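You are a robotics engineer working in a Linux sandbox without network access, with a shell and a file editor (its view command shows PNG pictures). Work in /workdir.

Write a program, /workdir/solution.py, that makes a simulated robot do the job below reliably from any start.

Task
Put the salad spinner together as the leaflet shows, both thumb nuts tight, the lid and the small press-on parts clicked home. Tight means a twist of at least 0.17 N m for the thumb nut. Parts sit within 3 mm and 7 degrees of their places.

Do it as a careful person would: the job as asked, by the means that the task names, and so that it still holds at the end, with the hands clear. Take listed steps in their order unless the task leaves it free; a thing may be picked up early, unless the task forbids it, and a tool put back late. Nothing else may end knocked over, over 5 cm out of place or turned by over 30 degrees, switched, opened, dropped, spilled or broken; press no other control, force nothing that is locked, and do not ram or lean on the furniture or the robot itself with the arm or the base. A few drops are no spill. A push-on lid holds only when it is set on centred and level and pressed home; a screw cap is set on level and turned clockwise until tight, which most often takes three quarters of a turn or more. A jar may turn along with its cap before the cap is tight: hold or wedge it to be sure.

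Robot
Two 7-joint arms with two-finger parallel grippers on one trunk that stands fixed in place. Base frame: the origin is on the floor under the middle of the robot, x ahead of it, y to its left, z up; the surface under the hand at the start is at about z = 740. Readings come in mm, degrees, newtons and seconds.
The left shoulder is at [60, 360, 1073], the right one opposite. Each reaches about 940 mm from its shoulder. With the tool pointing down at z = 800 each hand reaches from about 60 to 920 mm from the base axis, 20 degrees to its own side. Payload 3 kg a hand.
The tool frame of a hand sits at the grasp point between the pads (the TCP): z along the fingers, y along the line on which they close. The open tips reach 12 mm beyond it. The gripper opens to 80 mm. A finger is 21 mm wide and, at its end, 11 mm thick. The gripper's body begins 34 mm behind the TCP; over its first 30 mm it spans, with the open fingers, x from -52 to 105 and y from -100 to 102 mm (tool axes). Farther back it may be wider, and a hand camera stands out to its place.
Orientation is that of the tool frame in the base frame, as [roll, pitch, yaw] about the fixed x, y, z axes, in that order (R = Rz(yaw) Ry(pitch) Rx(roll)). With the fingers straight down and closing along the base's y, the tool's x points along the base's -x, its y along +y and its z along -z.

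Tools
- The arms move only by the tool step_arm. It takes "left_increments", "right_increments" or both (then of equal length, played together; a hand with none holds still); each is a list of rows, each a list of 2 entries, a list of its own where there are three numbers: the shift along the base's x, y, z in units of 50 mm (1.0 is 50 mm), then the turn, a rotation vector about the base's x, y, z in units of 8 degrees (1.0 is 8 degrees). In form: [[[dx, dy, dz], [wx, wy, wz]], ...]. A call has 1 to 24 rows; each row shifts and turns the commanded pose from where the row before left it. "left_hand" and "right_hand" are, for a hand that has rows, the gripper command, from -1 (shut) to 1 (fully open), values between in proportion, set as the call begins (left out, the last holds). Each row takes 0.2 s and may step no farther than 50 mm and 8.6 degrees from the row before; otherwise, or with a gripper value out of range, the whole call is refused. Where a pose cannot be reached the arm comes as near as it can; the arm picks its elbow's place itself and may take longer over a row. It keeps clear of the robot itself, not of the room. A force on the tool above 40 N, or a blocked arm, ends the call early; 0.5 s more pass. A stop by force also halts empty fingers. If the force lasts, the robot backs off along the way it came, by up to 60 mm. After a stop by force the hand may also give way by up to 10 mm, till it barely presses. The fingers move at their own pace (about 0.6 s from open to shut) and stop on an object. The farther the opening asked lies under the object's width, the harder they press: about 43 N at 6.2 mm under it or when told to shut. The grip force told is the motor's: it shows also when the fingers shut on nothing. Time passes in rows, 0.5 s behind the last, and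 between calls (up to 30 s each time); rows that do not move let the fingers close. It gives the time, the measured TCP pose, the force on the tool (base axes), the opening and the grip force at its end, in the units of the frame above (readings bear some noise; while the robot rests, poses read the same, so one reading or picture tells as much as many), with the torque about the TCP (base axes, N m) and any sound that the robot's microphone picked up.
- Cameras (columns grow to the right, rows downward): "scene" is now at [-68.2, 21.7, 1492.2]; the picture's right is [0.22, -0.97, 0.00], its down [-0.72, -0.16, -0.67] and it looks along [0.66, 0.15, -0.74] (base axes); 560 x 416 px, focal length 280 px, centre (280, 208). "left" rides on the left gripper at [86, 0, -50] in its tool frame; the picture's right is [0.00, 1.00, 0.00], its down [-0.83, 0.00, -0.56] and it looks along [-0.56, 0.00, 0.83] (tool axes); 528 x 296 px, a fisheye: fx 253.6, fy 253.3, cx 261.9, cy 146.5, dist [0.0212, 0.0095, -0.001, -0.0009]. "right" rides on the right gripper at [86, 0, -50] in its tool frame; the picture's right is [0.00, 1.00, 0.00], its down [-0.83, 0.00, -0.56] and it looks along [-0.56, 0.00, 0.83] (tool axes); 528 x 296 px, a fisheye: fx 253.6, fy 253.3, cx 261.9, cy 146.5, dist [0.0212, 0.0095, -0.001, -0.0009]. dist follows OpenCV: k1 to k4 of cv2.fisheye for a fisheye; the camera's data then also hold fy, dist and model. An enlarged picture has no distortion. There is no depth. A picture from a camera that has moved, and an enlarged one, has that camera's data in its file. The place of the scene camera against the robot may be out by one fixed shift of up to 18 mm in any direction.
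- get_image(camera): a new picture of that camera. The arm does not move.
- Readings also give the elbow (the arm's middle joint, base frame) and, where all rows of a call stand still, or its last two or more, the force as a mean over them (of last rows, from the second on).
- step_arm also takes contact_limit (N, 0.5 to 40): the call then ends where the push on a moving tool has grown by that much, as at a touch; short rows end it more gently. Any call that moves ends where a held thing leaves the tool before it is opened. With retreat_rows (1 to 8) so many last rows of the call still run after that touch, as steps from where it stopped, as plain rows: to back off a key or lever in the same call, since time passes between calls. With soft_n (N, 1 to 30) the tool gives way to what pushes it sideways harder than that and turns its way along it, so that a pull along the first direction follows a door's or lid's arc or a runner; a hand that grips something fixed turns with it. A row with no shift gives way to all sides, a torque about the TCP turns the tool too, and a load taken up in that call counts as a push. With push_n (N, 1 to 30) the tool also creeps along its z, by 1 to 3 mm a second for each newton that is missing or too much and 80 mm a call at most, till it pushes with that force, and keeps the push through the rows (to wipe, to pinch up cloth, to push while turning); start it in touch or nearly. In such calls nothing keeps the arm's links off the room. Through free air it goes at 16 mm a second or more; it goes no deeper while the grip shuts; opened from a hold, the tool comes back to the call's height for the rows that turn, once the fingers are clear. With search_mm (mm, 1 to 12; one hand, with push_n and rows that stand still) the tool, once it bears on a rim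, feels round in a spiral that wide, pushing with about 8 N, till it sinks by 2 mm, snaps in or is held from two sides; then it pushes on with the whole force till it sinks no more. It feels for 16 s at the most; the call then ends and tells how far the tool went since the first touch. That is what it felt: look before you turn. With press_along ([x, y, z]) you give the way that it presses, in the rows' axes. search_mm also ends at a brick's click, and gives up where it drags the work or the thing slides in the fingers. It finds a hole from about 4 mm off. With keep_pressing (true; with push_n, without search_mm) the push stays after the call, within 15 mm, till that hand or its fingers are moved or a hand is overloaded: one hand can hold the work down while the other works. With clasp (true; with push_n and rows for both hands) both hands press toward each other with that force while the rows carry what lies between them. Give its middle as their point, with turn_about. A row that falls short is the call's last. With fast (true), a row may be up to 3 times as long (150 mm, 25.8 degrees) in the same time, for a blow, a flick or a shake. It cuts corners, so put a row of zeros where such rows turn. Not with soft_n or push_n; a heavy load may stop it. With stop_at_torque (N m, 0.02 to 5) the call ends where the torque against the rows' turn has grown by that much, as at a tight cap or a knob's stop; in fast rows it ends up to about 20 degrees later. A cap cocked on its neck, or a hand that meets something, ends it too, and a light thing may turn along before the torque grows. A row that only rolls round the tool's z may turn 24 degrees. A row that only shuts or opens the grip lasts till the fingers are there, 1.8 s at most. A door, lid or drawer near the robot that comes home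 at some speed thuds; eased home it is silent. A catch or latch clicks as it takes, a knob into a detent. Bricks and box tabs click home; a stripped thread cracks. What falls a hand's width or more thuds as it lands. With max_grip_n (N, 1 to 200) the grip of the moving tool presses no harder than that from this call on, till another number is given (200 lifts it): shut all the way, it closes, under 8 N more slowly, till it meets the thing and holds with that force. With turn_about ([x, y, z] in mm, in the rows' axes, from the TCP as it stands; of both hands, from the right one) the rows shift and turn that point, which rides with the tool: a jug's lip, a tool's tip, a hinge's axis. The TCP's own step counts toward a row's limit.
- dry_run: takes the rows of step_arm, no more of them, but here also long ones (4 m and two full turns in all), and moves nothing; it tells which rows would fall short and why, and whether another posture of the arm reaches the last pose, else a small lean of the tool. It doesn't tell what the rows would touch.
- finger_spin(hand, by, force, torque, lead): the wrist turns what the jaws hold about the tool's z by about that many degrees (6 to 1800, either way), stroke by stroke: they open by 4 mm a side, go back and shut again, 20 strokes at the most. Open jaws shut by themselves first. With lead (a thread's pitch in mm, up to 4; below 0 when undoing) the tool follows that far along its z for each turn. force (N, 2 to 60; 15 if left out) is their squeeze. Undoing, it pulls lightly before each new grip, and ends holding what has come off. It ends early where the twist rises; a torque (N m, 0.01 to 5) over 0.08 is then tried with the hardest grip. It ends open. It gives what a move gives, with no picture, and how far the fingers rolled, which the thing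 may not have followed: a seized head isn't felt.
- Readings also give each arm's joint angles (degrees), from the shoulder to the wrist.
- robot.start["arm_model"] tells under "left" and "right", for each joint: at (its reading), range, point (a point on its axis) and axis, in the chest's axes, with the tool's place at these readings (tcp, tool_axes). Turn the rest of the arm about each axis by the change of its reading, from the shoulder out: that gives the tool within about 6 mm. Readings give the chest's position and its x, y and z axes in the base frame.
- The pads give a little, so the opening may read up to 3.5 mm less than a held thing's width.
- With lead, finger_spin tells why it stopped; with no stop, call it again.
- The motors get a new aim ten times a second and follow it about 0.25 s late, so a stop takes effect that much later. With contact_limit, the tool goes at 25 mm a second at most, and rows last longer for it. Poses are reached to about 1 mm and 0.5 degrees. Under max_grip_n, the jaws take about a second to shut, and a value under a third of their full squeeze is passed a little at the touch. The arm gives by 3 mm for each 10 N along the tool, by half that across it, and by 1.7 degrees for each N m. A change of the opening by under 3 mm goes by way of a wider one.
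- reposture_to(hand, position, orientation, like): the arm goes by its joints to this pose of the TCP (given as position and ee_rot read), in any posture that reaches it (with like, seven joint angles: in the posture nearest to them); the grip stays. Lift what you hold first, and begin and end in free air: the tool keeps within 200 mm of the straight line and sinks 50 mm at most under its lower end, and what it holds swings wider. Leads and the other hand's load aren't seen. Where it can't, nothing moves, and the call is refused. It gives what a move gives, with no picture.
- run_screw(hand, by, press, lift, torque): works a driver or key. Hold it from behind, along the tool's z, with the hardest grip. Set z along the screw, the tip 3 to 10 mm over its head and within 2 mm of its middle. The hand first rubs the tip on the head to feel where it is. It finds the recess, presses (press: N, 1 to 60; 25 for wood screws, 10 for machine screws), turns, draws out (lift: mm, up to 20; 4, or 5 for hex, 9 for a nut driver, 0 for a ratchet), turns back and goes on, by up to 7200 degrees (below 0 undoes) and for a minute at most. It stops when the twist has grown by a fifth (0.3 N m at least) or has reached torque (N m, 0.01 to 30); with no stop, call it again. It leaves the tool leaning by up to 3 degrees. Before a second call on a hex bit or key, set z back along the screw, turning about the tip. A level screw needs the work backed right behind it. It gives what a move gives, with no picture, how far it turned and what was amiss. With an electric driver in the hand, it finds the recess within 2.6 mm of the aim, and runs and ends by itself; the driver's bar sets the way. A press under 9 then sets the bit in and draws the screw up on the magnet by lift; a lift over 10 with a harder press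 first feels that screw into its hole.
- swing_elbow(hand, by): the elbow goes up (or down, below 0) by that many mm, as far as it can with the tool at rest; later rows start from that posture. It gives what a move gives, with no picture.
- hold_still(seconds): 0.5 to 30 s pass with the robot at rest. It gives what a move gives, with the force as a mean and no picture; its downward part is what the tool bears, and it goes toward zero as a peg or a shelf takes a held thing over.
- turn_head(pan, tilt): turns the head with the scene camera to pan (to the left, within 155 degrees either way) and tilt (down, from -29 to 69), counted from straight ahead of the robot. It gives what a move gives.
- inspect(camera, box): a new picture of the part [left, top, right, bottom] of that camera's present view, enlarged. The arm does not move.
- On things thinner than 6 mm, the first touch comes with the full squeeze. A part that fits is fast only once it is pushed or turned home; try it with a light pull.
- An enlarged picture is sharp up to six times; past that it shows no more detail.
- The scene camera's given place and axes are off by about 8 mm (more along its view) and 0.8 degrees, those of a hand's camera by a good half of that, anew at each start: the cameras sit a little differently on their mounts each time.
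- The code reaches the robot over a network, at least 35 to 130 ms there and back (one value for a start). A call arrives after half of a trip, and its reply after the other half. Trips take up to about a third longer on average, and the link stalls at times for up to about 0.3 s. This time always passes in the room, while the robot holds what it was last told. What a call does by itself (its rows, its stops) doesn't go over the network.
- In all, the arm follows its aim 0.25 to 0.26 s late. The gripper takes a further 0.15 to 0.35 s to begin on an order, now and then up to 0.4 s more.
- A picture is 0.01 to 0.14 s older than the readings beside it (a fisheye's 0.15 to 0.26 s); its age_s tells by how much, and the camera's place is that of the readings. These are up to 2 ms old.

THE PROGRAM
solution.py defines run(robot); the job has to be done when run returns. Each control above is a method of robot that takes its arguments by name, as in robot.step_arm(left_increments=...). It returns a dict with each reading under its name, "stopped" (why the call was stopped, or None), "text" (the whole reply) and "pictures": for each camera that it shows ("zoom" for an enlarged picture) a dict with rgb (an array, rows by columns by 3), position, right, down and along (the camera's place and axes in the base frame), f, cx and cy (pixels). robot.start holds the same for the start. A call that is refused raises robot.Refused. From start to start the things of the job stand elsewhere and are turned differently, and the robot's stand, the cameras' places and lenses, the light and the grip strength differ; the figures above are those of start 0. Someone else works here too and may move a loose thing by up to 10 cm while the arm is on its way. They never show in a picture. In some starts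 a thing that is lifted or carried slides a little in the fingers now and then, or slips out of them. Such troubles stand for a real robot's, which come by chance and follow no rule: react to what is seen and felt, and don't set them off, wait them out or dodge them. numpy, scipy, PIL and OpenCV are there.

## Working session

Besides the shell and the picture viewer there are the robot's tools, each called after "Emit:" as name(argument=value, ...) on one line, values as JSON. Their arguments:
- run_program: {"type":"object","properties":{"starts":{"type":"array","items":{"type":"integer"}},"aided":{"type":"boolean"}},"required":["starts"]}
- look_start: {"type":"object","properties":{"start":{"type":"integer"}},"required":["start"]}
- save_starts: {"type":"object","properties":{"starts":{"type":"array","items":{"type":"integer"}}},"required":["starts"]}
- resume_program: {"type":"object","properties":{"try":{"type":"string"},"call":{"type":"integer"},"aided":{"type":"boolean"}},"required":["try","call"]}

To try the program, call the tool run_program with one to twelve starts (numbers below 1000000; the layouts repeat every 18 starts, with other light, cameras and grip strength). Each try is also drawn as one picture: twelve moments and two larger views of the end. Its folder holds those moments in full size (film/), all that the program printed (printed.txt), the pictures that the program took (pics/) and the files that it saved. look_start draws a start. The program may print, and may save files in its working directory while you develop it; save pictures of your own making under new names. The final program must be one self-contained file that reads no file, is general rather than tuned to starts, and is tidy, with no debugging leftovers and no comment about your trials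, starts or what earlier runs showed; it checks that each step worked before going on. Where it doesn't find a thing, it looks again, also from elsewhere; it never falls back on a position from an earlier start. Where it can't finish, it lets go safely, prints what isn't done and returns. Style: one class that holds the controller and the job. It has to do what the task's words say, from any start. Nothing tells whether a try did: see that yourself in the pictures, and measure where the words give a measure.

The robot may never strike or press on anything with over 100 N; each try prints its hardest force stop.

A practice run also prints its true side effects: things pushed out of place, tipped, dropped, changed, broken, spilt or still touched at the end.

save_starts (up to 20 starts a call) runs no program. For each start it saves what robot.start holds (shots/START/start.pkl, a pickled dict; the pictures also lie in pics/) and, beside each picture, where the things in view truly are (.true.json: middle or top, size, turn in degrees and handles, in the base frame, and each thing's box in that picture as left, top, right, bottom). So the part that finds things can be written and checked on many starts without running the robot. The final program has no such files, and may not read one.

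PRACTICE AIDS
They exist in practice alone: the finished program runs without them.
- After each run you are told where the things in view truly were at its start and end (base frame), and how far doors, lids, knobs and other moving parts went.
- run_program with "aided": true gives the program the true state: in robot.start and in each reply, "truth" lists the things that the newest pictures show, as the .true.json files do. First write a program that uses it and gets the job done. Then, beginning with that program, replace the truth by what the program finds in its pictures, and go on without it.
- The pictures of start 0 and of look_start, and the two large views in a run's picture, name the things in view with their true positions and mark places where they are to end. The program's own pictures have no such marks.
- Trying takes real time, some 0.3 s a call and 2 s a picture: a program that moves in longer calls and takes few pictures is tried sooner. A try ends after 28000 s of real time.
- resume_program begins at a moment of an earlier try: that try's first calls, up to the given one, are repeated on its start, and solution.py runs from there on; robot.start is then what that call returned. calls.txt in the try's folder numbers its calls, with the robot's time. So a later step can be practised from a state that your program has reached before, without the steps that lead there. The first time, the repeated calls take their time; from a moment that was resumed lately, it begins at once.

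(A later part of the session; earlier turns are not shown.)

```bash
cd /workdir; cat src/a_geometry.py
```

```text
from contextlib import suppress
from functools import cache, reduce
from types import SimpleNamespace as Record

import cv2
import numpy as np
from scipy import ndimage
from scipy.optimize import linear_sum_assignment
from scipy.spatial import ConvexHull
from scipy.spatial.distance import cdist
from scipy.spatial.transform import Rotation

UP = np.array([0.0, 0.0, 1.0])


# ---------------------------------------------------------------- poses (4 x 4, mm and degrees)

def pose(xyz=(0, 0, 0), yaw=0.0, pitch=0.0, roll=0.0):
    angles = np.radians([yaw, pitch, roll])
    (a, b, c), (p, q, r) = np.cos(angles).tolist(), np.sin(angles).tolist()
    return np.array([[a * b, a * q * r - p * c, a * q * c + p * r, xyz[0]],
                     [p * b, p * q * r + a * c, p * q * c - a * r, xyz[1]],
                     [-q, b * r, b * c, xyz[2]], [0, 0, 0, 1.0]])


def twist(six):
    """The pose of a shift and a rotation vector."""
    T = pose(six[:3])
    T[:3, :3] = Rotation.from_rotvec(six[3:], degrees=True).as_matrix()
    return T


def between(A, B):
    """The shift and the rotation vector, in base axes, that lead from pose A to pose B."""
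    turn = Rotation.from_matrix(B[:3, :3] @ A[:3, :3].T).as_rotvec(degrees=True)
    return np.r_[B[:3, 3] - A[:3, 3], turn]


def stepped(T, six):
    """T shifted, and turned about its own origin, in base axes."""
    out = T.copy()
    out[:3, :3] = twist(six)[:3, :3] @ T[:3, :3]
    out[:3, 3] += six[:3]
    return out


def raised(T, by):
    return pose((0, 0, by)) @ T


def carry(T, points):
    return np.asarray(points, float) @ T[:3, :3].T + T[:3, 3]


def inv(T):
    return np.linalg.inv(T)


def norm(v):
    return np.sqrt(np.einsum('...i,...i', v, v))


def bearing(v):
    return np.degrees(np.arctan2(v[1], v[0]))


def yaw_of(T):
    return bearing(T[:3, 0])


def lean_of(T):
    return np.degrees(np.arccos(np.clip(T[2, 2], -1, 1)))


def wrap(angle, period=360.0):
    return (angle + period / 2) % period - period / 2


def polar(radius, angle, z=0.0):
    return np.array([radius * np.cos(np.radians(angle)), radius * np.sin(np.radians(angle)), z])


# ---------------------------------------------------------------- shapes

def circle(radius, z=0.0, at=(0, 0), n=32):
    a = np.arange(n) * 2 * np.pi / n
    return np.c_[at[0] + radius * np.cos(a), at[1] + radius * np.sin(a), np.full(n, float(z))]


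def slab(length, width, z):
    return np.array([[1, -1, 0], [1, 1, 0], [-1, 1, 0], [-1, -1, 0]]) * [length / 2, width / 2, 0] + z * UP


def lathe(profile, at=(0, 0), n=32):
    return [circle(r, z, at, n) for r, z in profile]


def hull(discs, z):
    """The outline round some discs (x, y, radius)."""
    points = np.vstack([circle(r, z, (x, y), 48) for x, y, r in discs])
    return points[ConvexHull(points[:, :2]).vertices]


def teeth(count, root, tip, thickness, z, phase=0.0):
    flank = [(root, -thickness / 2), ((root + tip) / 2, -thickness / 2), (tip, -thickness / 8)]
    tooth = np.array([(x, y, z) for x, y in flank + [(x, -y) for x, y in flank[::-1]]])
    return np.vstack([carry(pose(yaw=phase + 360 * k / count), tooth) for k in range(count)])


def shape(solids, marks=()):
    """A mesh from solids (stacks of anticlockwise rings, from the foot up) and outlines drawn on them."""
    points, faces = [], []
    for rings in solids:
        n, first = len(rings[0]), len(points)
        points += [*np.vstack(rings), rings[0].mean(0), rings[-1].mean(0)]
        foot, top, last = len(points) - 2, len(points) - 1, first + (len(rings) - 1) * n
        for i in range(n):
            j = (i + 1) % n
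            faces += [(foot, first + j, first + i), (top, last + i, last + j)]
            for a in range(first, last, n):
                faces += [(a + i, a + j, a + n + j), (a + i, a + n + j, a + n + i)]
    owner = {(f[k], f[(k + 1) % 3]): i for i, f in enumerate(faces) for k in range(3)}
    edges = [e for e in owner if e[0] < e[1]]
    sides = np.array([(owner[a, b], owner[b, a]) for a, b in edges])
    drawn = []
    for ring in marks:
        drawn += [(len(points) + i, len(points) + (i + 1) % len(ring)) for i in range(len(ring))]
        points += list(ring)
    points, faces = np.array(points), np.array(faces)
    normals = np.cross(*(points[faces[:, k]] - points[faces[:, 0]] for k in (1, 2)))
    normals /= norm(normals)[:, None] + 1e-12
    sharp = np.sum(normals[sides[:, 0]] * normals[sides[:, 1]], 1) < 0.45
    return Record(points=points, faces=faces, normals=normals, edges=np.array(edges), sides=sides,
                  sharp=sharp, drawn=np.array(drawn, int).reshape(-1, 2))


def facing(mesh, eye):
    return np.sum(mesh.normals * (eye - mesh.points[mesh.faces[:, 0]]), 1) > 1e-6


def hidden(mesh, eye, points):
    """Which of the points the mesh hides from the eye (all in the mesh's frame)."""
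    corners = mesh.points[mesh.faces[facing(mesh, eye)]] - eye
    if not len(corners) or not len(points):
        return np.zeros(len(points), bool)
    shares = np.linalg.inv(corners.transpose(2, 0, 1).swapaxes(0, 1)).astype(np.float32)
    rays = (points - eye).T.astype(np.float32)
    a, b, c = (shares[:, k] @ rays for k in range(3))
    return ((a > 0) & (b > 0) & (c > 0) & (a + b + c > 1.004)).any(0)


def contour(mesh, eye, count, wanted=lambda points: np.ones(len(points), bool)):
    """Evenly spread points, with their tangents, on the wanted edges that the eye sees of the mesh."""
    front = facing(mesh, eye)[mesh.sides]
    edges = np.vstack([mesh.edges[(front[:, 0] != front[:, 1]) | (front.all(1) & mesh.sharp)], mesh.drawn])
    start, run = mesh.points[edges[:, 0]], np.diff(mesh.points[edges], axis=1)[:, 0]
    sight = (start - eye) / norm(start - eye)[:, None]
    lengths = norm(np.cross(run, sight)) + 1e-9
    ends = np.cumsum(lengths)
    spots = (np.arange(8 * count) + 0.5) * ends[-1] / (8 * count)
    k = np.searchsorted(ends, spots)
    share = 1 - (ends[k] - spots) / lengths[k]
    points = start[k] + share[:, None] * run[k]
    seen = np.flatnonzero(wanted(points))
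    seen = seen[::max(1, round(len(seen) / count))]
    seen = seen[~hidden(mesh, eye, points[seen])]
    return Record(points=points[seen], tangents=(run[k] / norm(run[k])[:, None])[seen],
                  edges=edges[k][seen], share=share[seen])


# ---------------------------------------------------------------- pictures

def view_of(picture, correction, blinds=()):
    """A picture with its camera's corrected pose and the blinds (mesh, pose) that stand in it."""
    given = np.eye(4)
    axes = np.c_[picture['right'], picture['down'], picture['along']]
    given[:3, :3], given[:3, 3] = Rotation.from_matrix(axes).as_matrix(), picture['position']
    rgb = np.asarray(picture['rgb'])
    return Record(rgb=rgb, tone=cv2.GaussianBlur(np.log(rgb.astype(np.float32) + 20), (0, 0), 0.8),
                  given=given, pose=given @ correction, blinds=list(blinds), dist=picture.get('dist'),
                  f=np.array([picture['f'], picture.get('fy', picture['f'])]),
                  centre=np.array([picture['cx'], picture['cy']]) - 0.5)


def pixels(view, local):
    """The pixels of points given in the camera's frame."""
    if view.dist is None:
        return view.centre + view.f * local[..., :2] / np.maximum(local[..., 2:], 1e-3)
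    off = norm(local[..., :2]) + 1e-9
    angle = np.arctan2(off, local[..., 2])
    angle = angle * (1 + sum(k * np.minimum(angle, 1.4) ** (2 * i + 2) for i, k in enumerate(view.dist)))
    return view.centre + view.f * local[..., :2] * (angle / off)[..., None]


def project(view, points):
    return pixels(view, carry(inv(view.pose), points))


def on_level(view, pixel, z):
    """Where the ray through a pixel of an enlarged picture meets the level z."""
    flat = (np.asarray(pixel, float) - view.centre) / view.f
    ray = np.concatenate([flat, np.ones_like(flat[..., :1])], -1) @ view.pose[:3, :3].T
    return view.pose[:3, 3] + ray * ((z - view.pose[2, 3]) / ray[..., 2:])


def sample(image, at):
    return cv2.remap(image, at.astype(np.float32), None, cv2.INTER_LINEAR, borderMode=cv2.BORDER_REPLICATE)


def within(view, at, margin=3):
    return np.all((at >= margin) & (at <= np.array(view.rgb.shape[1::-1]) - 1 - margin), -1)


def traced(view, T, line):
    """The pixels and the picture's normals of a contour of a thing at pose T."""
    at = project(view, carry(T, line.points))
    along = project(view, carry(T, line.points + 0.05 * line.tangents)) - at
    along /= norm(along)[:, None] + 1e-12
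    return at, along[:, ::-1] * [1, -1]


def edges_near(view, at, normals, reach):
    """For each pixel: how far along its normal the likeliest edge lies, and how clear it is (0 to 1)."""
    steps = np.arange(-reach - 2, reach + 2.1, 0.5)
    line = at[:, None] + steps[:, None] * normals[:, None]
    aside = normals[:, None, ::-1] * [1, -1]
    tone = sum(sample(view.tone, line + s * aside) for s in (-1.5, 0, 1.5)) / 3
    slope = norm(tone[:, 2:] - tone[:, :-2])
    before, here, after = slope[:, :-2], slope[:, 1:-1], slope[:, 2:]
    peaks = np.where((here >= before) & (here > after), here, 0)
    clear = peaks ** 2 / (peaks ** 2 + 0.04 ** 2)
    best = np.argmax(clear * peaks ** 0.3 * np.exp(-0.7 * (steps[2:-2] / reach) ** 2), 1)
    b, h, a = (v[np.arange(len(at)), best] for v in (before, here, after))
    fraction = np.clip(0.5 * (b - a) / np.minimum(b - 2 * h + a, -1e-9), -0.5, 0.5)
    return steps[2:-2][best] + 0.5 * fraction, clear[np.arange(len(at)), best]


# ---------------------------------------------------------------- fitting shapes to pictures

def visible(view, mesh, T, blinds, count):
    """The contour of a thing at pose T, without what is out of the picture or behind a blind."""
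    eye = view.pose[:3, 3]
    line = contour(mesh, carry(inv(T), eye), count, lambda points: within(view, project(view, carry(T, points))))
    world, keep = carry(T, line.points), np.ones(len(line.points), bool)
    for blind, B in [*view.blinds, *blinds]:
        keep[keep] = ~hidden(blind, carry(inv(B), eye), carry(inv(B), world[keep]))
    return Record(points=line.points[keep], tangents=line.tangents[keep])


def fit(views, mesh, T, spread, blinds=(), reaches=(9, 5, 3, 2), count=400, mount_spread=None):
    """Move a thing's pose until its contours lie on the pictures' edges.

    spread tells how far each coordinate of the pose (shift and turn, in base axes) may be off.
    With mount_spread the camera's correction is found too. The score is the share of the contour
    that lies on an edge.
    """
    spread = np.r_[spread, mount_spread if mount_spread is not None else np.zeros(6)]
    free = np.flatnonzero(spread)
    stiffness = 1 / spread[free] ** 2
    x, score, seen = np.zeros(12), 0.0, 0
    for reach in reaches:
        here, marks = stepped(T, x[:6]), []
        for view in views:
            moved = Record(**{**vars(view), 'pose': view.pose @ twist(x[6:])})
            line = visible(moved, mesh, here, blinds, count)
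            if len(line.points):
                at, normals = traced(moved, here, line)
                off, clear = edges_near(moved, at, normals, reach)
                marks.append((view, line.points, at + off[:, None] * normals, normals, clear))
        seen = sum(len(m[1]) for m in marks)
        if seen < 20:
            return Record(pose=T, mount=np.eye(4), score=0.0, seen=seen)

        def misses(y):
            thing, mount = stepped(T, y[:6]), twist(y[6:])
            return np.concatenate([np.sum((pixels(v, carry(inv(v.pose @ mount) @ thing, p)) - goal) * n, 1)
                                   for v, p, goal, n, _ in marks])

        clear, miss = np.concatenate([m[4] for m in marks]), misses(x)
        slopes = np.stack([(misses(x + 1e-3 * np.eye(12)[k]) - miss) / 1e-3 for k in free], 1)
        step = np.zeros(len(free))
        for width in (1, 1, 0.6, 0.4, 0.3, 0.25, 0.25, 0.25):
            weight = 0.2 * clear / (1 + ((miss + slopes @ step) / (width * reach + 0.3)) ** 2) ** 2
            step = np.linalg.solve(slopes.T @ (slopes * weight[:, None]) + np.diag(stiffness),
                                   -slopes.T @ (weight * miss) - stiffness * x[free])
        x[free] += step
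        score = float(np.mean(clear * np.exp(-((miss + slopes @ step) / 1.3) ** 2)))
    return Record(pose=stepped(T, x[:6]), mount=twist(x[6:]), score=score, seen=seen)


def edge_directions(view):
    """For each pixel on an edge, twice the edge's direction as a vector."""
    gx, gy = (cv2.Sobel(view.tone, cv2.CV_32F, *d) / 8 for d in ((1, 0), (0, 1)))
    field = np.dstack([np.sum(gx * gx - gy * gy, 2), np.sum(2 * gx * gy, 2)])
    return field / (norm(field)[..., None] + 0.04 ** 2)


def locate(view, mesh, guesses, radius, spread, blinds=(), axes=((1, 0, 0), (0, 1, 0)), keep=3, count=400):
    """The best fit of a thing that lies within radius (mm, along two axes) of one of the guessed poses."""
    scale = view.f[0] / norm(guesses[0][:3, 3] - view.pose[:3, 3])
    step = max(radius / 14, 2 / scale)
    if not hasattr(view, 'directions'):
        view.directions = edge_directions(view)
    field = cv2.GaussianBlur(view.directions, (0, 0), 0.6 * step * scale)
    span = np.arange(-radius, radius + step / 2, step)
    shifts = np.array([(a, b) for a in span for b in span if np.hypot(a, b) <= radius + step]) @ np.array(axes)
    ranked = []
    for T in guesses:
        line = visible(view, mesh, T, blinds, count // 2)
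        if len(line.points) < 15:
            continue
        nx, ny = traced(view, T, line)[1].T
        at = project(view, carry(T, line.points) + shifts[:, None])
        match = np.sum(sample(field, at) * np.c_[nx * nx - ny * ny, 2 * nx * ny], 2) * within(view, at)
        match = match.mean(1)
        for _ in range(1 + keep // len(guesses)):
            k = np.argmax(match)
            ranked.append((match[k], pose(shifts[k]) @ T))
            match[norm(shifts - shifts[k]) < 2.5 * step] = -1
    ranked.sort(key=lambda r: -r[0])
    first = max(5, min(16, int(1.2 * step * scale) + 2))
    fits = [fit([view], mesh, T, spread, blinds, (first, 6, 4, 2), count) for _, T in ranked[:keep]]
    return max(fits, key=lambda f: f.score, default=Record(pose=guesses[0], score=0.0, seen=0))
```

```bash
cd /workdir; cat src/b_parts.py
```

```text
# ---------------------------------------------------------------- the kit (mm; each part's origin is under its axis)

AXLE, IDLER_PIN, DRAIN, STUDS = (58.0, 0.0), (18.1, 20.7), (-35.0, -66.0), ((-52.0, 0.0), (24.0, -46.0))
LID_TOP, COVER_TOP, CRANK_ARM = 17.5, 16.5, 36.0
TABLE, TRAY_HALF, TRAY_FLOOR, HOLDERS = 740.0, np.array([130, 170]), 4.0, ((30, -60, 9.5), (90, -60, 11.5))
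HANDLE = pose((-30, 60, LID_TOP), 24)
COVER_DISCS = [(*AXLE, 38), (*IDLER_PIN, 24), (*STUDS[0], 14), (*STUDS[1], 14)]


def rounded(radius, foot, top, fillet):
    return [(radius, foot), (radius, top - fillet), (radius - 0.3 * fillet, top - 0.3 * fillet), (radius - fillet, top)]


def plug(stem, stem_top, head, top):
    return shape([lathe([(stem - 1, 0), (stem, 1), (stem, stem_top), (head, stem_top), (head, top - 1.7),
                         (head - 1.7, top)])])


def gear(count, root, tip, extras=(), marks=()):
    return shape([[teeth(count, root, tip, 2.8, z) for z in (0, 9)], lathe([(root + 0.1, 0), (root + 0.1, 10)], n=48),
                  *extras], marks)


def square_shaft(side, foot, shoulder, tip, top):
    return [slab(s, s, z) for s, z in ((side, foot), (side, shoulder), (tip, top))]


def bowl_shape(floor=True):
    key = [slab(width, 7.7, z) + [0, -97.7, 0] for width, z in ((15.5, 74), (15.5, 94), (8, 100))]
    pivot = [lathe([(10, 7.8), (10, 8.3)]), lathe(rounded(4, 8.3, 18, 1.5))]
    return shape([key, *pivot * floor], [circle(94, 99.5, n=96), *[circle(59.6, 1.5, n=64)] * floor])


def basket_shape():
    column = [(12, 45), (12, 79.5), (9.5, 82.3), (6.2, 82.3), (6.2, 93), (4.7, 94), (4.7, 101.3), (2.6, 104.3)]
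    return shape([lathe(column)], [circle(80.8, 72.2, n=96), circle(84, 72.2, n=96)])


def lid_shape():
    z = LID_TOP
    solids = [lathe([(100.1, 0), (100.1, z)], n=96), lathe(rounded(4, z, z + 58, 1.5), AXLE, 20),
              lathe(rounded(3, z, z + 11, 1.2), IDLER_PIN, 16),
              [carry(HANDLE, hull([(x, y, r) for x in (-21.5, 21.5) for y in (-3, 3)], h))
               for r, h in ((4, 0), (4, 18), (2, 20))]]
    solids += [lathe([(6, z), (6, z + 14), *rounded(3, z + 14, z + 27, 1)], at, 16) for at in STUDS]
    arrow = np.array([(0, -99, z + 0.2), (11, -82.1, z + 0.2), (-11, -82.1, z + 0.2)])
    return shape(solids, [circle(6.6, z), circle(7.7, z, DRAIN), arrow])


def cover_shape():
    z = COVER_TOP
    return shape([[hull(COVER_DISCS, 0), hull(COVER_DISCS, z)], lathe([(10, z), (10, z + 11), (7.1, z + 11), (7.1, z + 1)])],
                 [circle(11.7, z, AXLE)] + [circle(3.6, z, at) for at in STUDS])


def crank_shape():
    end = (CRANK_ARM, 0)
    return shape([lathe([(14, 0), (14, 15.8)]), [slab(22, 14, z) + [20, 0, 0] for z in (0, 7.8)],
                  lathe([(9, 0), (9, 9)], end), lathe(rounded(4, 9, 26.5, 1.3), end, 20)], [slab(15.7, 15.7, 15.8)])


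def tray_outline(z):
    corners = [(a * (TRAY_HALF[0] - 18), b * (TRAY_HALF[1] - 18), 18) for a in (-1, 1) for b in (-1, 1)]
    return hull(corners, z)


def tray_shape():
    return shape([lathe([(r, TRAY_FLOOR), (r, 18), (r - 3.8, 18), (r - 3.8, 6)], (x, y)) for x, y, r in HOLDERS],
                 [tray_outline(10.5)])


def tray_discs():
    a, b = TRAY_HALF - 3.5
    rim = [(side * a, y, 3.5, 11) for side in (-1, 1) for y in np.linspace(14 - b, b - 14, 52)]
    rim += [(x, side * b, 3.5, 11) for side in (-1, 1) for x in np.linspace(14 - a, a - 14, 39)]
    rim += [(i * (a - 14.5 + x), k * (b - 14.5 + y), 3.5, 11) for i in (-1, 1) for k in (-1, 1)
            for x, y, _ in circle(14.5, n=16)[1:4]]
    return rim + [(*holder, 18) for holder in HOLDERS]


def kind(mesh, period, discs, tint=None, ring=(7, 16, 15), rests=(), grip=(0, 0, 0), width=0, headings=range(0, 360, 15)):
    """What the program knows of a kind of part.

    period: the turn after which it looks the same (0: round); discs: (x, y, radius, top) that cover it;
    tint: its brightness and hue against the table's, and how far the brightness varies;
    ring: the least and greatest radius and the height of a round outline on it;
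    rests: the tilts at which it can lie; grip, width, headings: where and how the tool holds it.
    """
    return Record(mesh=mesh, period=period, discs=np.array(discs, float), tint=tint, ring=ring, rests=rests,
                  grip=np.array(grip, float), width=width, headings=headings, height=mesh.points[:, 2].max(),
                  radius=norm(mesh.points[:, :2]).max())


WOOD = np.array([4.55, 0.32, 0.42])
WOOD_TINT, TRAY_TINT, MARK_TINT = (0, 0, 0, 0.6), (0.3, -0.45, -0.53, 0.45), (0.15, 0.34, 0.35, 0.45)
MARKS = {'bowl': (98, 92), 'lid': (88, LID_TOP)}
KINDS = {
    'tray': kind(tray_shape(), 360, tray_discs(), TRAY_TINT, (0, 0, TRAY_FLOOR)),
    'bowl': kind(bowl_shape(), 360, [(0, 0, 64 + 0.3 * z, z) for z in range(10, 101, 10)] + [(0, -95, 9, 100)],
                 ring=(91, 97, 100)),
    'basket': kind(basket_shape(), 0, [(0, 0, 84, 73), (0, 0, 12, 105)], (0.0, -0.67, 0.4, 0.5), (79, 87, 72),
                   grip=(0, 0, 78), width=24),
    'lid': kind(lid_shape(), 360, [(0, 0, 100, LID_TOP), (*AXLE, 4, 76), (*IDLER_PIN, 3, 29)]
                + [(*at, 6, 45) for at in STUDS] + [(*carry(HANDLE, (x, 0, 0))[:2], 8, 38) for x in range(-18, 19, 9)],
                (0.72, -0.27, -0.38, 0.3), (96, 104, LID_TOP), grip=carry(HANDLE, (0, 0, 14.5)), width=14, headings=(24, 204)),
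    'cover': kind(cover_shape(), 360, [(*d, COVER_TOP) for d in COVER_DISCS] + [(0, 0, 10, 28)]
                  + [(x, y, r, COVER_TOP) for x, y, r in ((-26, -1, 21), (-4, -4, 30), (25, -15, 36))],
                  (-0.08, -0.72, 0.48, 0.35), (0, 0, COVER_TOP), grip=(0, 0, COVER_TOP + 14), width=20),
    'large gear': kind(gear(24, 27, 32.3, [lathe([(11, 10), (11, 32.2)]), square_shaft(14.8, 32.2, 46, 11, 48.4)]),
                       90, [(0, 0, 32.5, 10), (0, 0, 11, 48.5)], (-0.09, 0.34, 0.3, 0.3), (25, 34, 10),
                       grip=(0, 0, 32), width=22),
    'crank': kind(crank_shape(), 360, [(0, 0, 14, 16), (16, 0, 7, 8), (24, 0, 7, 8), (CRANK_ARM, 0, 9, 9), (CRANK_ARM, 0, 4, 27)],
                  (0.65, -0.29, -0.38, 0.35), grip=(0, 0, 15.5), width=28),
    'idler gear': kind(gear(12, 11.85, 17.2, marks=[circle(3.25, 10)]), 30, [(0, 0, 17.3, 10)], (-0.05, -0.64, -0.93, 0.35),
                       grip=(0, 0, 16.5), width=34, headings=range(0, 360, 30)),
    'small gear': kind(gear(10, 9.3, 14.75, marks=[slab(9, 9, 10)]), 180, [(0, 0, 14.8, 10)], (0.2, -0.11, 0.7, 0.35),
                       grip=(0, 0, 15), width=29, headings=range(18, 360, 36)),
    'bush': kind(shape([lathe(rounded(8, 0, 15.6, 2))], [circle(4.4)]), 0, [(0, 0, 8, 16)], (0.65, -0.27, -0.28, 0.3),
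                 rests=(90,), grip=(0, 0, 16), width=16),
    'nut 1': kind(shape([lathe([(10.8, 0), (10.8, 13), (10.1, 14)])], [circle(3.3), circle(3.3, 14)]), 0, [(0, 0, 11, 14)],
                (-0.6, -0.25, -0.36, 0.28), rests=(90,), grip=(0, 0, 15.5), width=22),
    'stopper': kind(plug(7.3, 9, 12, 22), 0, [(0, 0, 12, 22)], (0.0, -0.32, -0.4, 0.25),
                    rests=(60,), grip=(0, 0, 24), width=24),
    'button': kind(plug(5.3, 12.9, 10, 22.4), 0, [(0, 0, 10, 23)], (-0.11, 0.8, -0.27, 0.35),
                   rests=(74,), grip=(0, 0, 26), width=20),
    'grip': kind(shape([lathe(rounded(11, 0, 30, 3))], [circle(4.2)]), 0, [(0, 0, 11, 30)], (0.18, 0.1, -0.98, 0.35),
                 rests=(90,), grip=(0, 0, 22), width=22),
    'cap': kind(shape([lathe(rounded(10, 0, 13, 0.8))], [circle(4.2)]), 0, [(0, 0, 10, 13)], (0.35, -0.26, -0.34, 0.5),
                rests=(90,), grip=(0, 0, 15.5), width=20),
}
KINDS['nut 2'] = KINDS['nut 1']
DETAILS = {'bowl': (bowl_shape(floor=False), range(-12, 13, 3)),
           'basket': (shape([square_shaft(7.8, 95.9, 101.3, 4.4, 104.3)]), range(-45, 45, 6)),
           'large gear': (shape([square_shaft(14.8, 32.2, 46, 11, 48.4)]), range(-45, 45, 6))}
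LEAFLET = kind(shape([[slab(193, 420, 0), slab(2, 420, 265)]]), 180, [], (0.35, -0.23, -0.3, 0.45), (0, 0, 0))


def seat(host, at, entry, short=0.0, clicks=False):
    """Where a part belongs on its host, how far above that they first meet, and how far short of it lowering ends."""
    return Record(host=host, at=np.array(at, float), entry=entry, short=short, clicks=clicks)


SEATS = {
    'bush': seat('bowl', (0, 0, 8.3), 35, short=37),
    'basket': seat('bowl', (0, 0, 9.6), 16),
    'lid': seat('bowl', (0, 0, 88), 28, short=2, clicks=True),
    'small gear': seat('basket', (0, 0, 88 + LID_TOP - 9.6), 9),
    'idler gear': seat('lid', (*IDLER_PIN, LID_TOP), 11, short=7),
    'large gear': seat('lid', (*AXLE, LID_TOP), 58),
    'cover': seat('lid', (0, 0, LID_TOP), 58),
    'nut 1': seat('lid', (*STUDS[0], LID_TOP + COVER_TOP), 11, short=6.5),
    'nut 2': seat('lid', (*STUDS[1], LID_TOP + COVER_TOP), 11, short=6.5),
    'button': seat('cover', (0, 0, COVER_TOP - 1.9), 13, clicks=True),
    'stopper': seat('lid', (*DRAIN, LID_TOP - 9), 9, clicks=True),
    'crank': seat('large gear', (0, 0, 32.2), 26),
    'cap': seat('lid', (*AXLE, LID_TOP + 49.5), 10, clicks=True),
    'grip': seat('crank', (CRANK_ARM, 0, 8), 18, clicks=True),
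}
NUTS = ('nut 1', 'nut 2')
LOOK_ALIKES = ('bush', 'cap', 'stopper', *NUTS)
STROKE, TWIST = 270, 0.22
TEETH = {'small gear': 10, 'idler gear': 12, 'large gear': 24}


def discs_of(name, T):
    """The upright discs (x, y, radius, top) that cover a part at a pose."""
    part = KINDS[name]
    if lean_of(T) > 20:
        points = carry(T, part.mesh.points)
        return np.array([[*points.mean(0)[:2], norm((points - points.mean(0))[:, :2]).max(), points[:, 2].max()]])
    return np.c_[carry(T, part.discs[:, :3] * [1, 1, 0])[:, :2], part.discs[:, 2], T[2, 3] + part.discs[:, 3]]


def meshing_yaw(driver, A, name, at):
    """A yaw at which the teeth of a gear at a point fall between those of the driver at pose A."""
    toward = bearing(at - A[:3, 3])
    return toward + 180 + ((toward - yaw_of(A)) * TEETH[driver] - 180) / TEETH[name]


# ---------------------------------------------------------------- the robot's hands (tool frame)

SHOULDERS = {'left': np.array([60, 360, 1073.0]), 'right': np.array([60, -360, 1073.0])}
WRIST_MIDDLE = {'left': 135, 'right': 225}
LOOKOUTS = {'right': [(510, -90), (760, -90), (760, -330), (510, -330)],
            'left': [(510, 150), (760, 150), (760, 390), (510, 390), (510, 620), (760, 620)]}
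OFFSETS = ((0, 0), (0, 2), (0, 4), (0, 6.5), (4, 0), (-4, 0))
PITCHES = (-48, -40, -32, -24, -16, -8, 0, 8, 16, 24, 30)
FINGER = shape([[slab(width, outer - inner, z) + [0, (inner + outer) / 2, 0] for width, inner, outer, z in
                 ((22, 12, 28, -37), (22, 6, 15, -10), (22, -0.3, 15, -9.9), (22, -0.3, 13, 12.3))]])


def tool_pose(at, heading, pitch=0.0):
    """Fingers down, the camera toward heading; a pitch above 0 lowers the camera's side."""
    return pose(at, heading, pitch, 180)


def tool_angles(T):
    """The heading, the pitch and the roll of a tool pose."""
    return np.degrees([np.arctan2(T[1, 0], T[0, 0]), -np.arcsin(T[2, 0]), np.arctan2(-T[2, 1], -T[2, 2])])


def fingers(T, opening):
    return [(FINGER, T @ pose(yaw=side) @ pose((0, opening / 2, 0))) for side in (0, 180)]


def wrist_turn(hand, T):
    """How far the wrist is from the middle of its range at this pose."""
    return wrap(yaw_of(T) - bearing(T[:3, 3] - SHOULDERS[hand]) - WRIST_MIDDLE[hand])


def stretch(hand, T):
    """The distance from the shoulder to the wrist at this pose."""
    back = SHOULDERS[hand] - (T[:3, 3] - 207 * T[:3, 2])
    along = back @ T[:3, 2]
    return np.hypot(along, norm(back - along * T[:3, 2]) - 88)


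def reachable(hand, T):
    return abs(wrist_turn(hand, T)) < 148 and all(240 < stretch(hand, raised(T, by)) < 704 for by in (0, 990 - T[2, 3]))


def sheet(x0, x1, half, z, step):
    x, y = np.meshgrid(np.linspace(x0, x1, int((x1 - x0) / step) + 2), np.linspace(-half, half, int(2 * half / step) + 2))
    return np.c_[x.ravel(), y.ravel(), np.full(x.size, z)]


HAND = np.vstack([sheet(-24, 24, 102, -36, 6), sheet(-53, -24, 22, -40, 7), sheet(-53, -24, 22, -60, 15),
                  sheet(-53, 80, 22, -82, 15), *(sheet(-32, 32, 102, z, 16) for z in (-52, -75, -100)),
                  carry(pose((94, 0, -62), pitch=-34), np.vstack([sheet(-14, 14, 15, z, 8) for z in (-14, 0, 14)])),
                  sheet(-20, 20, 95, -130, 16), *(circle(47, z, n=20) for z in (-112, -135, -160))])
SLIDE = sheet(-12, 12, 25, -22, 6) - [0, 57, 0]


@cache
def finger_points(opening):
    one = np.vstack([sheet(-11, 11, thick / 2, z, 6) + [0, (opening + thick) / 2, 0]
                     for thick, z in ((13, 12.3), (14, 2), (15, -10), (21, -23), (28, -36))])
    return np.vstack([one, one * [1, -1, 1], SLIDE])


def arm_points(hand, T):
    """Points on the hand's body and under the wrist and the forearm, with the elbow up."""
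    flange, axis = carry(T, (0, 0, -207)), T[:3, 2]
    back = (SHOULDERS[hand] - flange) / norm(SHOULDERS[hand] - flange)
    rise = np.degrees(np.arccos(np.clip(stretch(hand, T) / 720, 0, 1)))
    forearm = carry(pose(yaw=bearing(back), pitch=-rise), (norm(back[:2]), 0, back[2]))
    hinge = np.cross(axis, forearm) / norm(np.cross(axis, forearm))
    spine = np.array([flange + 88 * np.cross(hinge, axis) + a * forearm + b * hinge for a in (0, 80, 160) for b in (-80, 0, 80)])
    under = spine[:, None] + np.vstack([-52 * UP, circle(28, -44, n=6), circle(48, -20, n=8)])
    return np.vstack([carry(T, HAND), under.reshape(-1, 3)])


def clearance(points, discs, enough=12.0):
    """How far the points keep from the side or the top of every disc; height counts threefold."""
    least, most = points.min(0), points.max(0)
    outside = norm(discs[:, :2] - np.clip(discs[:, :2], least[:2], most[:2])) - discs[:, 2]
    discs = discs[(outside < enough) & (discs[:, 3] > least[2] - enough / 3)]
    points = points[points[:, 2] < discs[:, 3].max(initial=0) + enough / 3]
    aside = cdist(points[:, :2], discs[:, :2]) - discs[:, 2]
    return np.maximum(aside, 3 * (points[:, 2:] - discs[:, 3])).min(initial=enough)


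def tip_depth(pitch):
    """How far the fingers reach under the TCP at a pitch."""
    return polar(1, abs(pitch))[:2] @ [12.3, 11]


def grasps(name, P, pitches=PITCHES, offsets=OFFSETS):
    """The ways to hold a part where it rests, the plainest first; an offset is a shift (ahead, up) of the tool."""
    part, tilt, points = KINDS[name], lean_of(P), carry(P, KINDS[name].mesh.points)
    tips = carry(P, part.grip) - 12.3 * UP
    if tilt > 45:
        tips = np.r_[carry(P, max(17.5, part.grip[2] - 2) * UP)[:2], points[:, 2].min() + 2]
    holds = [(tips, heading, part.width) for heading in yaw_of(P) + np.array(part.headings)]
    if 45 < tilt < 135:
        along = bearing(P[:3, 2])
        holds = [(tips, along + turn, part.width) for turn in (0, 180)]
        holds += [(np.r_[middle_of(name, P)[:2], tips[2]], along + turn, np.ptp(points @ polar(1, along))) for turn in (90, 270)]
    options = [Record(cost=abs(pitch) / 12 + 0.5 * up + 0.8 * abs(ahead) + glare(heading), width=width, pitch=pitch,
                      offset=(ahead, up), tool=tool_pose(at + polar(ahead, heading, tip_depth(pitch) + up), heading, pitch))
               for pitch in pitches for ahead, up in offsets for at, heading, width in holds]
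    return sorted(options, key=lambda option: option.cost)


def put_downs(hand, name, held, spot, pitch):
    """The reachable poses of the tool and of its part for putting the part down on a spot."""
    level = tool_pose((0, 0, 0), 0, np.clip(pitch, PITCHES[0], PITCHES[-1]))
    lowest = min(carry(level @ held, KINDS[name].mesh.points)[:, 2].min(), -tip_depth(tool_angles(level)[1]) - 1)
    level = pose(-np.r_[middle_of(name, level @ held)[:2], lowest]) @ level
    for turn in sorted(range(-135, 136, 30), key=abs):
        T = pose(spot, bearing(spot - SHOULDERS[hand]) + WRIST_MIDDLE[hand] + turn) @ level
        if reachable(hand, T):
            yield T, T @ held


def crowding(room, least=1.5):
    """A cost for having little room."""
    return np.inf if room < least else 0.8 * max(0.0, 9 - room) + 10 * max(0.0, 1.5 - room)


def glare(heading):
    """A cost for looking toward the window."""
    return max(0.0, -np.cos(np.radians(heading))) ** 2
```

```bash
cd /workdir; cat src/c_survey.py
```

```text
# ---------------------------------------------------------------- finding things in pictures from above

def tints(view):
    """Each pixel's brightness, redness and yellowness against those of the table."""
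    r, g, b = np.log(cv2.GaussianBlur(view.rgb, (0, 0), 1).astype(np.float32) + 8).transpose(2, 0, 1)
    tint = np.dstack([(r + g + b) / 3, r - g, g - b])
    some, wood = tint[::4, ::4].reshape(-1, 3), WOOD
    for width in (0.3, 0.2, 0.15):
        weight = np.exp(-norm((some - wood) / [3 * width, width, width]) ** 2)
        wood = (weight @ some + 50 * wood) / (weight.sum() + 50)
    return (tint - wood).astype(np.float32)


def likeness(view, points, *wanted):
    """How like the nearest of the wanted tints the picture is at some points (0 to 1)."""
    if not hasattr(view, 'tint'):
        view.tint = tints(view)
    tint = sample(view.tint, project(view, points))
    spreads = [[w[3], *(0.09 + 0.1 * np.abs(w[1:3] + WOOD[1:]))] for w in wanted]
    return np.max([np.exp(-0.5 * norm((tint - w[:3]) / s) ** 2) for w, s in zip(wanted, spreads)], 0)


def unhidden(view, points, blinds=()):
    """Which points lie in the picture and clear of the blinds' outlines."""
    covered = np.zeros(view.rgb.shape[:2], np.uint8)
    for mesh, T in [*view.blinds, *blinds]:
        outline = cv2.convexHull(np.clip(project(view, carry(T, mesh.points)), -3000, 3000).astype(np.int32))
        cv2.fillConvexPoly(covered, outline, 1)
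    at = project(view, points)
    return within(view, at) & (sample(covered, at) == 0)


def mosaic(views, points, *wanted):
    """The likeness of some points to the wanted tints, as a mean over the pictures that show them."""
    seen = [unhidden(view, points) for view in views]
    return sum(s * likeness(view, points, *wanted) for s, view in zip(seen, views)) / (sum(seen) + 0.01)


def level_grid(centre, half, step, z):
    span = np.arange(-half, half + step / 2, step)
    x, y = np.meshgrid(span + centre[0], span + centre[1])
    return np.dstack([x, y, np.full_like(x, z)])


def rings_round(middle, radii, n=32):
    return np.multiply.outer(radii, circle(1, n=n)) + middle


def round_spots(view, ring):
    """The roundish outlines of that size (least and greatest radius, height), each as (clearness, middle)."""
    least, most, height = ring
    step = 1 if most < 40 else 2
    grid = level_grid(on_level(view, view.centre, TABLE), 260, step, TABLE + height)
    tone = sample(cv2.GaussianBlur(view.tone, (0, 0), 0.5 * step), project(view, grid))
    gx, gy = (cv2.Sobel(tone, cv2.CV_32F, *d) / 8 for d in ((1, 0), (0, 1)))
    xx, xy, yy = np.sum(gx * gx, 2), np.sum(gx * gy, 2), np.sum(gy * gy, 2)
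    scale, total = (unhidden(view, grid) / (xx + yy + 0.045 ** 2)).astype(np.float32), 0
    for angle in range(0, 180, 15):
        c, s = map(float, polar(1, angle)[:2])
        across = (c * c * xx + 2 * c * s * xy + s * s * yy) * scale
        across = np.pad(across * across * across, most)
        for side in (-1, 1):
            corners = [(most + round(r * s), most + round(r * c)) for r in side * np.arange(least, most + 1, step) / step]
            total = total + reduce(np.maximum, (across[i:i + len(grid), k:k + len(grid)] for i, k in corners)) / 24
    total = cv2.GaussianBlur(total, (0, 0), 1.5)
    peaks = (total == cv2.dilate(total, np.ones((21, 21)))) & (total > 0.3)
    return list(zip(total[peaks], grid[peaks]))


def by_colour(views, part, yaws, lift=0.0, region=lambda x, y: True):
    """The pose at which a large thing's outline holds most of its colour, and its surroundings least."""
    grid, options = level_grid((650, 150), 750, 5, TABLE + lift + part.ring[2]), []
    ground = mosaic(views, grid, *{WOOD_TINT, TRAY_TINT} - {part.tint})
    votes = (mosaic(views, grid, part.tint) - ground) * region(grid[..., 0], grid[..., 1])
    half = int(part.radius / 5) + 6
    for yaw in yaws:
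        inside = np.zeros((2 * half + 1,) * 2, np.uint8)
        outline = carry(pose(yaw=yaw), part.mesh.points)[:, :2] / 5 + half
        cv2.fillConvexPoly(inside, cv2.convexHull(outline.round().astype(np.int32)), 1)
        around = cv2.dilate(inside, np.ones((7, 7))) - inside
        match = cv2.filter2D(votes, -1, inside / inside.sum() - around / around.sum(), borderType=cv2.BORDER_CONSTANT)
        options.append((match.max(), yaw, grid.reshape(-1, 3)[match.argmax()]))
    _, yaw, at = max(options, key=lambda option: option[0])
    return pose((*at[:2], TABLE), yaw)


def leaflet_in(views, tray):
    """The pose of the leaflet, which stands behind the tray and faces the robot."""
    T = by_colour(views, LEAFLET, range(-21, 22, 3), 0, lambda x, y: (x > tray[0, 3] + TRAY_HALF[0]) & (y > tray[1, 3] - 250))
    fits = [fit(views, LEAFLET.mesh, T @ pose((0, y, 0)), [10, 20, 0, 0, 0, 3], reaches=(16, 10, 5, 3)) for y in (-25, 0, 25)]
    return max(fits, key=lambda f: f.score).pose


def large_thing(views, name, tray=None, lift=0.0):
    """The best fit of the tray, the bowl, the basket, the cover or the lid, which may be lifted by the bowl."""
    part, fits = KINDS[name], []
    if name in ('bowl', 'basket'):
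        spots = sorted((spot for view in views for spot in round_spots(view, part.ring)), key=lambda spot: -spot[0])
        guesses = [pose((*at[:2], TABLE)) for _, at in spots[:4]]
    else:
        guesses = [by_colour(views, part, range(0, 1 if name == 'lid' else 360, 5), lift)]
    for T in guesses:
        T[2, 3] = lift + (TABLE if tray is None else floor_at(tray, T[:3, 3]))
        turns = (0, 180) if name == 'tray' else (0,)
        if name in MARKS:
            radius, z = MARKS[name]
            marked = mosaic(views, rings_round(T[:3, 3] + z * UP, radius + np.arange(-6, 7, 3), 180), MARK_TINT).sum(0)
            turns = 2 * np.argmax(ndimage.uniform_filter1d(marked, 5, mode='wrap')) + np.array([85, 90, 95])
        shown = [unhidden(view, carry(T, part.mesh.points)[None]).mean() for view in views]
        best = [view for view, share in zip(views, shown) if share >= 0.8 * max(shown)]
        fits += [fit(best, part.mesh, T @ pose(yaw=turn), [8, 8, 0, 0, 0, 4], reaches=(14, 9, 5, 3, 2)) for turn in turns]
    return max(fits, key=lambda f: f.score, default=Record(score=0.0))


def floor_at(tray, at):
    return TABLE + TRAY_FLOOR * np.all(np.abs(carry(inv(tray), (*at[:2], 0))[:2]) < TRAY_HALF)


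def middle_of(name, T):
    return carry(T, KINDS[name].height / 2 * UP)


def resting(name, at, yaw, tilt=0.0):
    """The pose of a part that rests on the level at[2], with its middle over at."""
    T = pose(yaw=yaw, pitch=tilt)
    return pose(at - np.r_[middle_of(name, T)[:2], carry(T, KINDS[name].mesh.points)[:, 2].min() * (tilt > 0)]) @ T


def refit(view, name, at, radius, tilt=0, count=400):
    """The best fit of a part that rests at a tilt near a point, turned in any way."""
    part = KINDS[name]
    yaws = np.arange(0, 360, 15) if tilt else np.arange(0, part.period or 1, 6 if name in TEETH else 10)
    return locate(view, part.mesh, [resting(name, at, yaw, tilt) for yaw in yaws], radius, [4, 4, 0, 0, 0, 8], keep=2, count=count)


def colouring(view, part, at):
    """How well a place shows a part's colour, with table or tray round it (0 to 1)."""
    radius = part.discs[0, 2]
    own = likeness(view, rings_round(at, np.linspace(0.2, 0.9, 5) * radius), part.tint).mean()
    ground = likeness(view, rings_round(at, radius + np.array([14, 19, 24])), WOOD_TINT, TRAY_TINT).mean()
    return min(1.0, 0.1 + 2 * own) * min(1.0, 0.1 + 2.5 * ground)


def judged(views, name, at, radius=9):
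    """The best fit of a small part near a point, standing or lying, with its worth over the pictures."""
    part, best = KINDS[name], Record(worth=0.0)
    for tilt in (0, *part.rests):
        if best.worth < 0.8:
            f = refit(views[0], name, at, radius, tilt, 160)
            fits = [f] + [fit([view], part.mesh, f.pose, [3, 3, 0, 0, 0, 3], count=160) for view in views[1:]]
            colours = [colouring(view, part, middle_of(name, f.pose)) for view in views]
            worth = np.mean([g.score for g in fits]) * np.mean(colours) ** 0.5 * (0.9 if tilt else 1)
            best = max(best, Record(name=name, pose=f.pose, worth=worth), key=lambda b: b.worth)
    return best


def small_things(views, wanted, known):
    """Fits of the wanted small parts, away from the known things."""
    tray, large = known['tray'], [(KINDS[name].mesh, T) for name, T in known.items() if 60 < KINDS[name].radius < 150]
    taken = [(carry(tray, (x, y, 0)), r) for x, y, r in HOLDERS]
    taken += [(middle_of(name, T), KINDS[name].discs[0, 2]) for name, T in known.items() if KINDS[name].radius < 60]
    spots, table = [], []
    for ring in {KINDS[name].ring for name in wanted}:
        fitting = [name for name in wanted if KINDS[name].ring == ring]
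        for view in views:
            spots += [(clearness * max(colouring(view, KINDS[name], at) for name in fitting), at, fitting)
                      for clearness, at in round_spots(view, ring)]
    for _, at, fitting in sorted(spots, key=lambda spot: -spot[0]):
        outline = rings_round(at, [KINDS[fitting[0]].ring[1]])
        shown = sorted((view for view in views if unhidden(view, outline, large).mean() > 0.75),
                       key=lambda view: norm(at - view.pose[:3, 3]))[:3]
        if not shown or any(norm(at[:2] - middle[:2]) < radius + 4 for middle, radius in taken):
            continue
        colours = {name: np.mean([colouring(view, KINDS[name], at) for view in shown]) for name in fitting}
        fits = {name: judged(shown, name, np.r_[at[:2], floor_at(tray, at)])
                for name in fitting if colours[name] > max(0.15, 0.4 * max(colours.values()))}
        table.append([fits.get(name, Record(worth=0.0)) for name in wanted])
        best = max(table[-1], key=lambda f: f.worth)
        taken += [(at, 6)]
        if best.worth > 0.55:
            taken += [(carry(best.pose, (x, y, KINDS[best.name].height / 2)), r) for x, y, r, _ in KINDS[best.name].discs]
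        if len(table) >= len(wanted) + 8:
            break
    worths = np.array([[f.worth for f in row] for row in table]).reshape(-1, len(wanted))
    return [table[i][k] for i, k in zip(*linear_sum_assignment(-worths)) if worths[i, k] > 0.4]


def calibrated(views, name, T):
    """The fit of a part and of the camera's place on the hand, from pictures taken round the part."""
    mesh = KINDS[name].mesh
    fits = [locate(view, mesh, [T], 20, [6, 6, 12, 0, 0, 3], keep=2) for view in views]
    slopes, misses = [np.c_[np.zeros((3, 3)), 0.05 * np.eye(3)]], [np.zeros(3)]
    for view, f in zip(views, fits):
        slopes.append(f.score * np.c_[np.eye(3), -view.pose[:3, :3]] * [1, 1, 0, 1, 1, 1])
        misses.append(f.score * between(T, f.pose)[:3])
    start = np.linalg.lstsq(np.vstack(slopes), np.concatenate(misses), rcond=None)[0]
    moved = [Record(**{**vars(view), 'pose': view.pose @ pose(start[3:])}) for view in views]
    T = stepped(T, np.r_[start[:3], 0, 0, np.median([between(T, f.pose)[5] for f in fits])])
    f = fit(moved, mesh, T, [8, 8, 0, 0, 0, 3], (), (20, 14, 9, 5, 3, 2, 2), 500, [5, 5, 6, 0.5, 0.5, 0.5])
    f.mount = pose(start[3:]) @ f.mount
    return f
```

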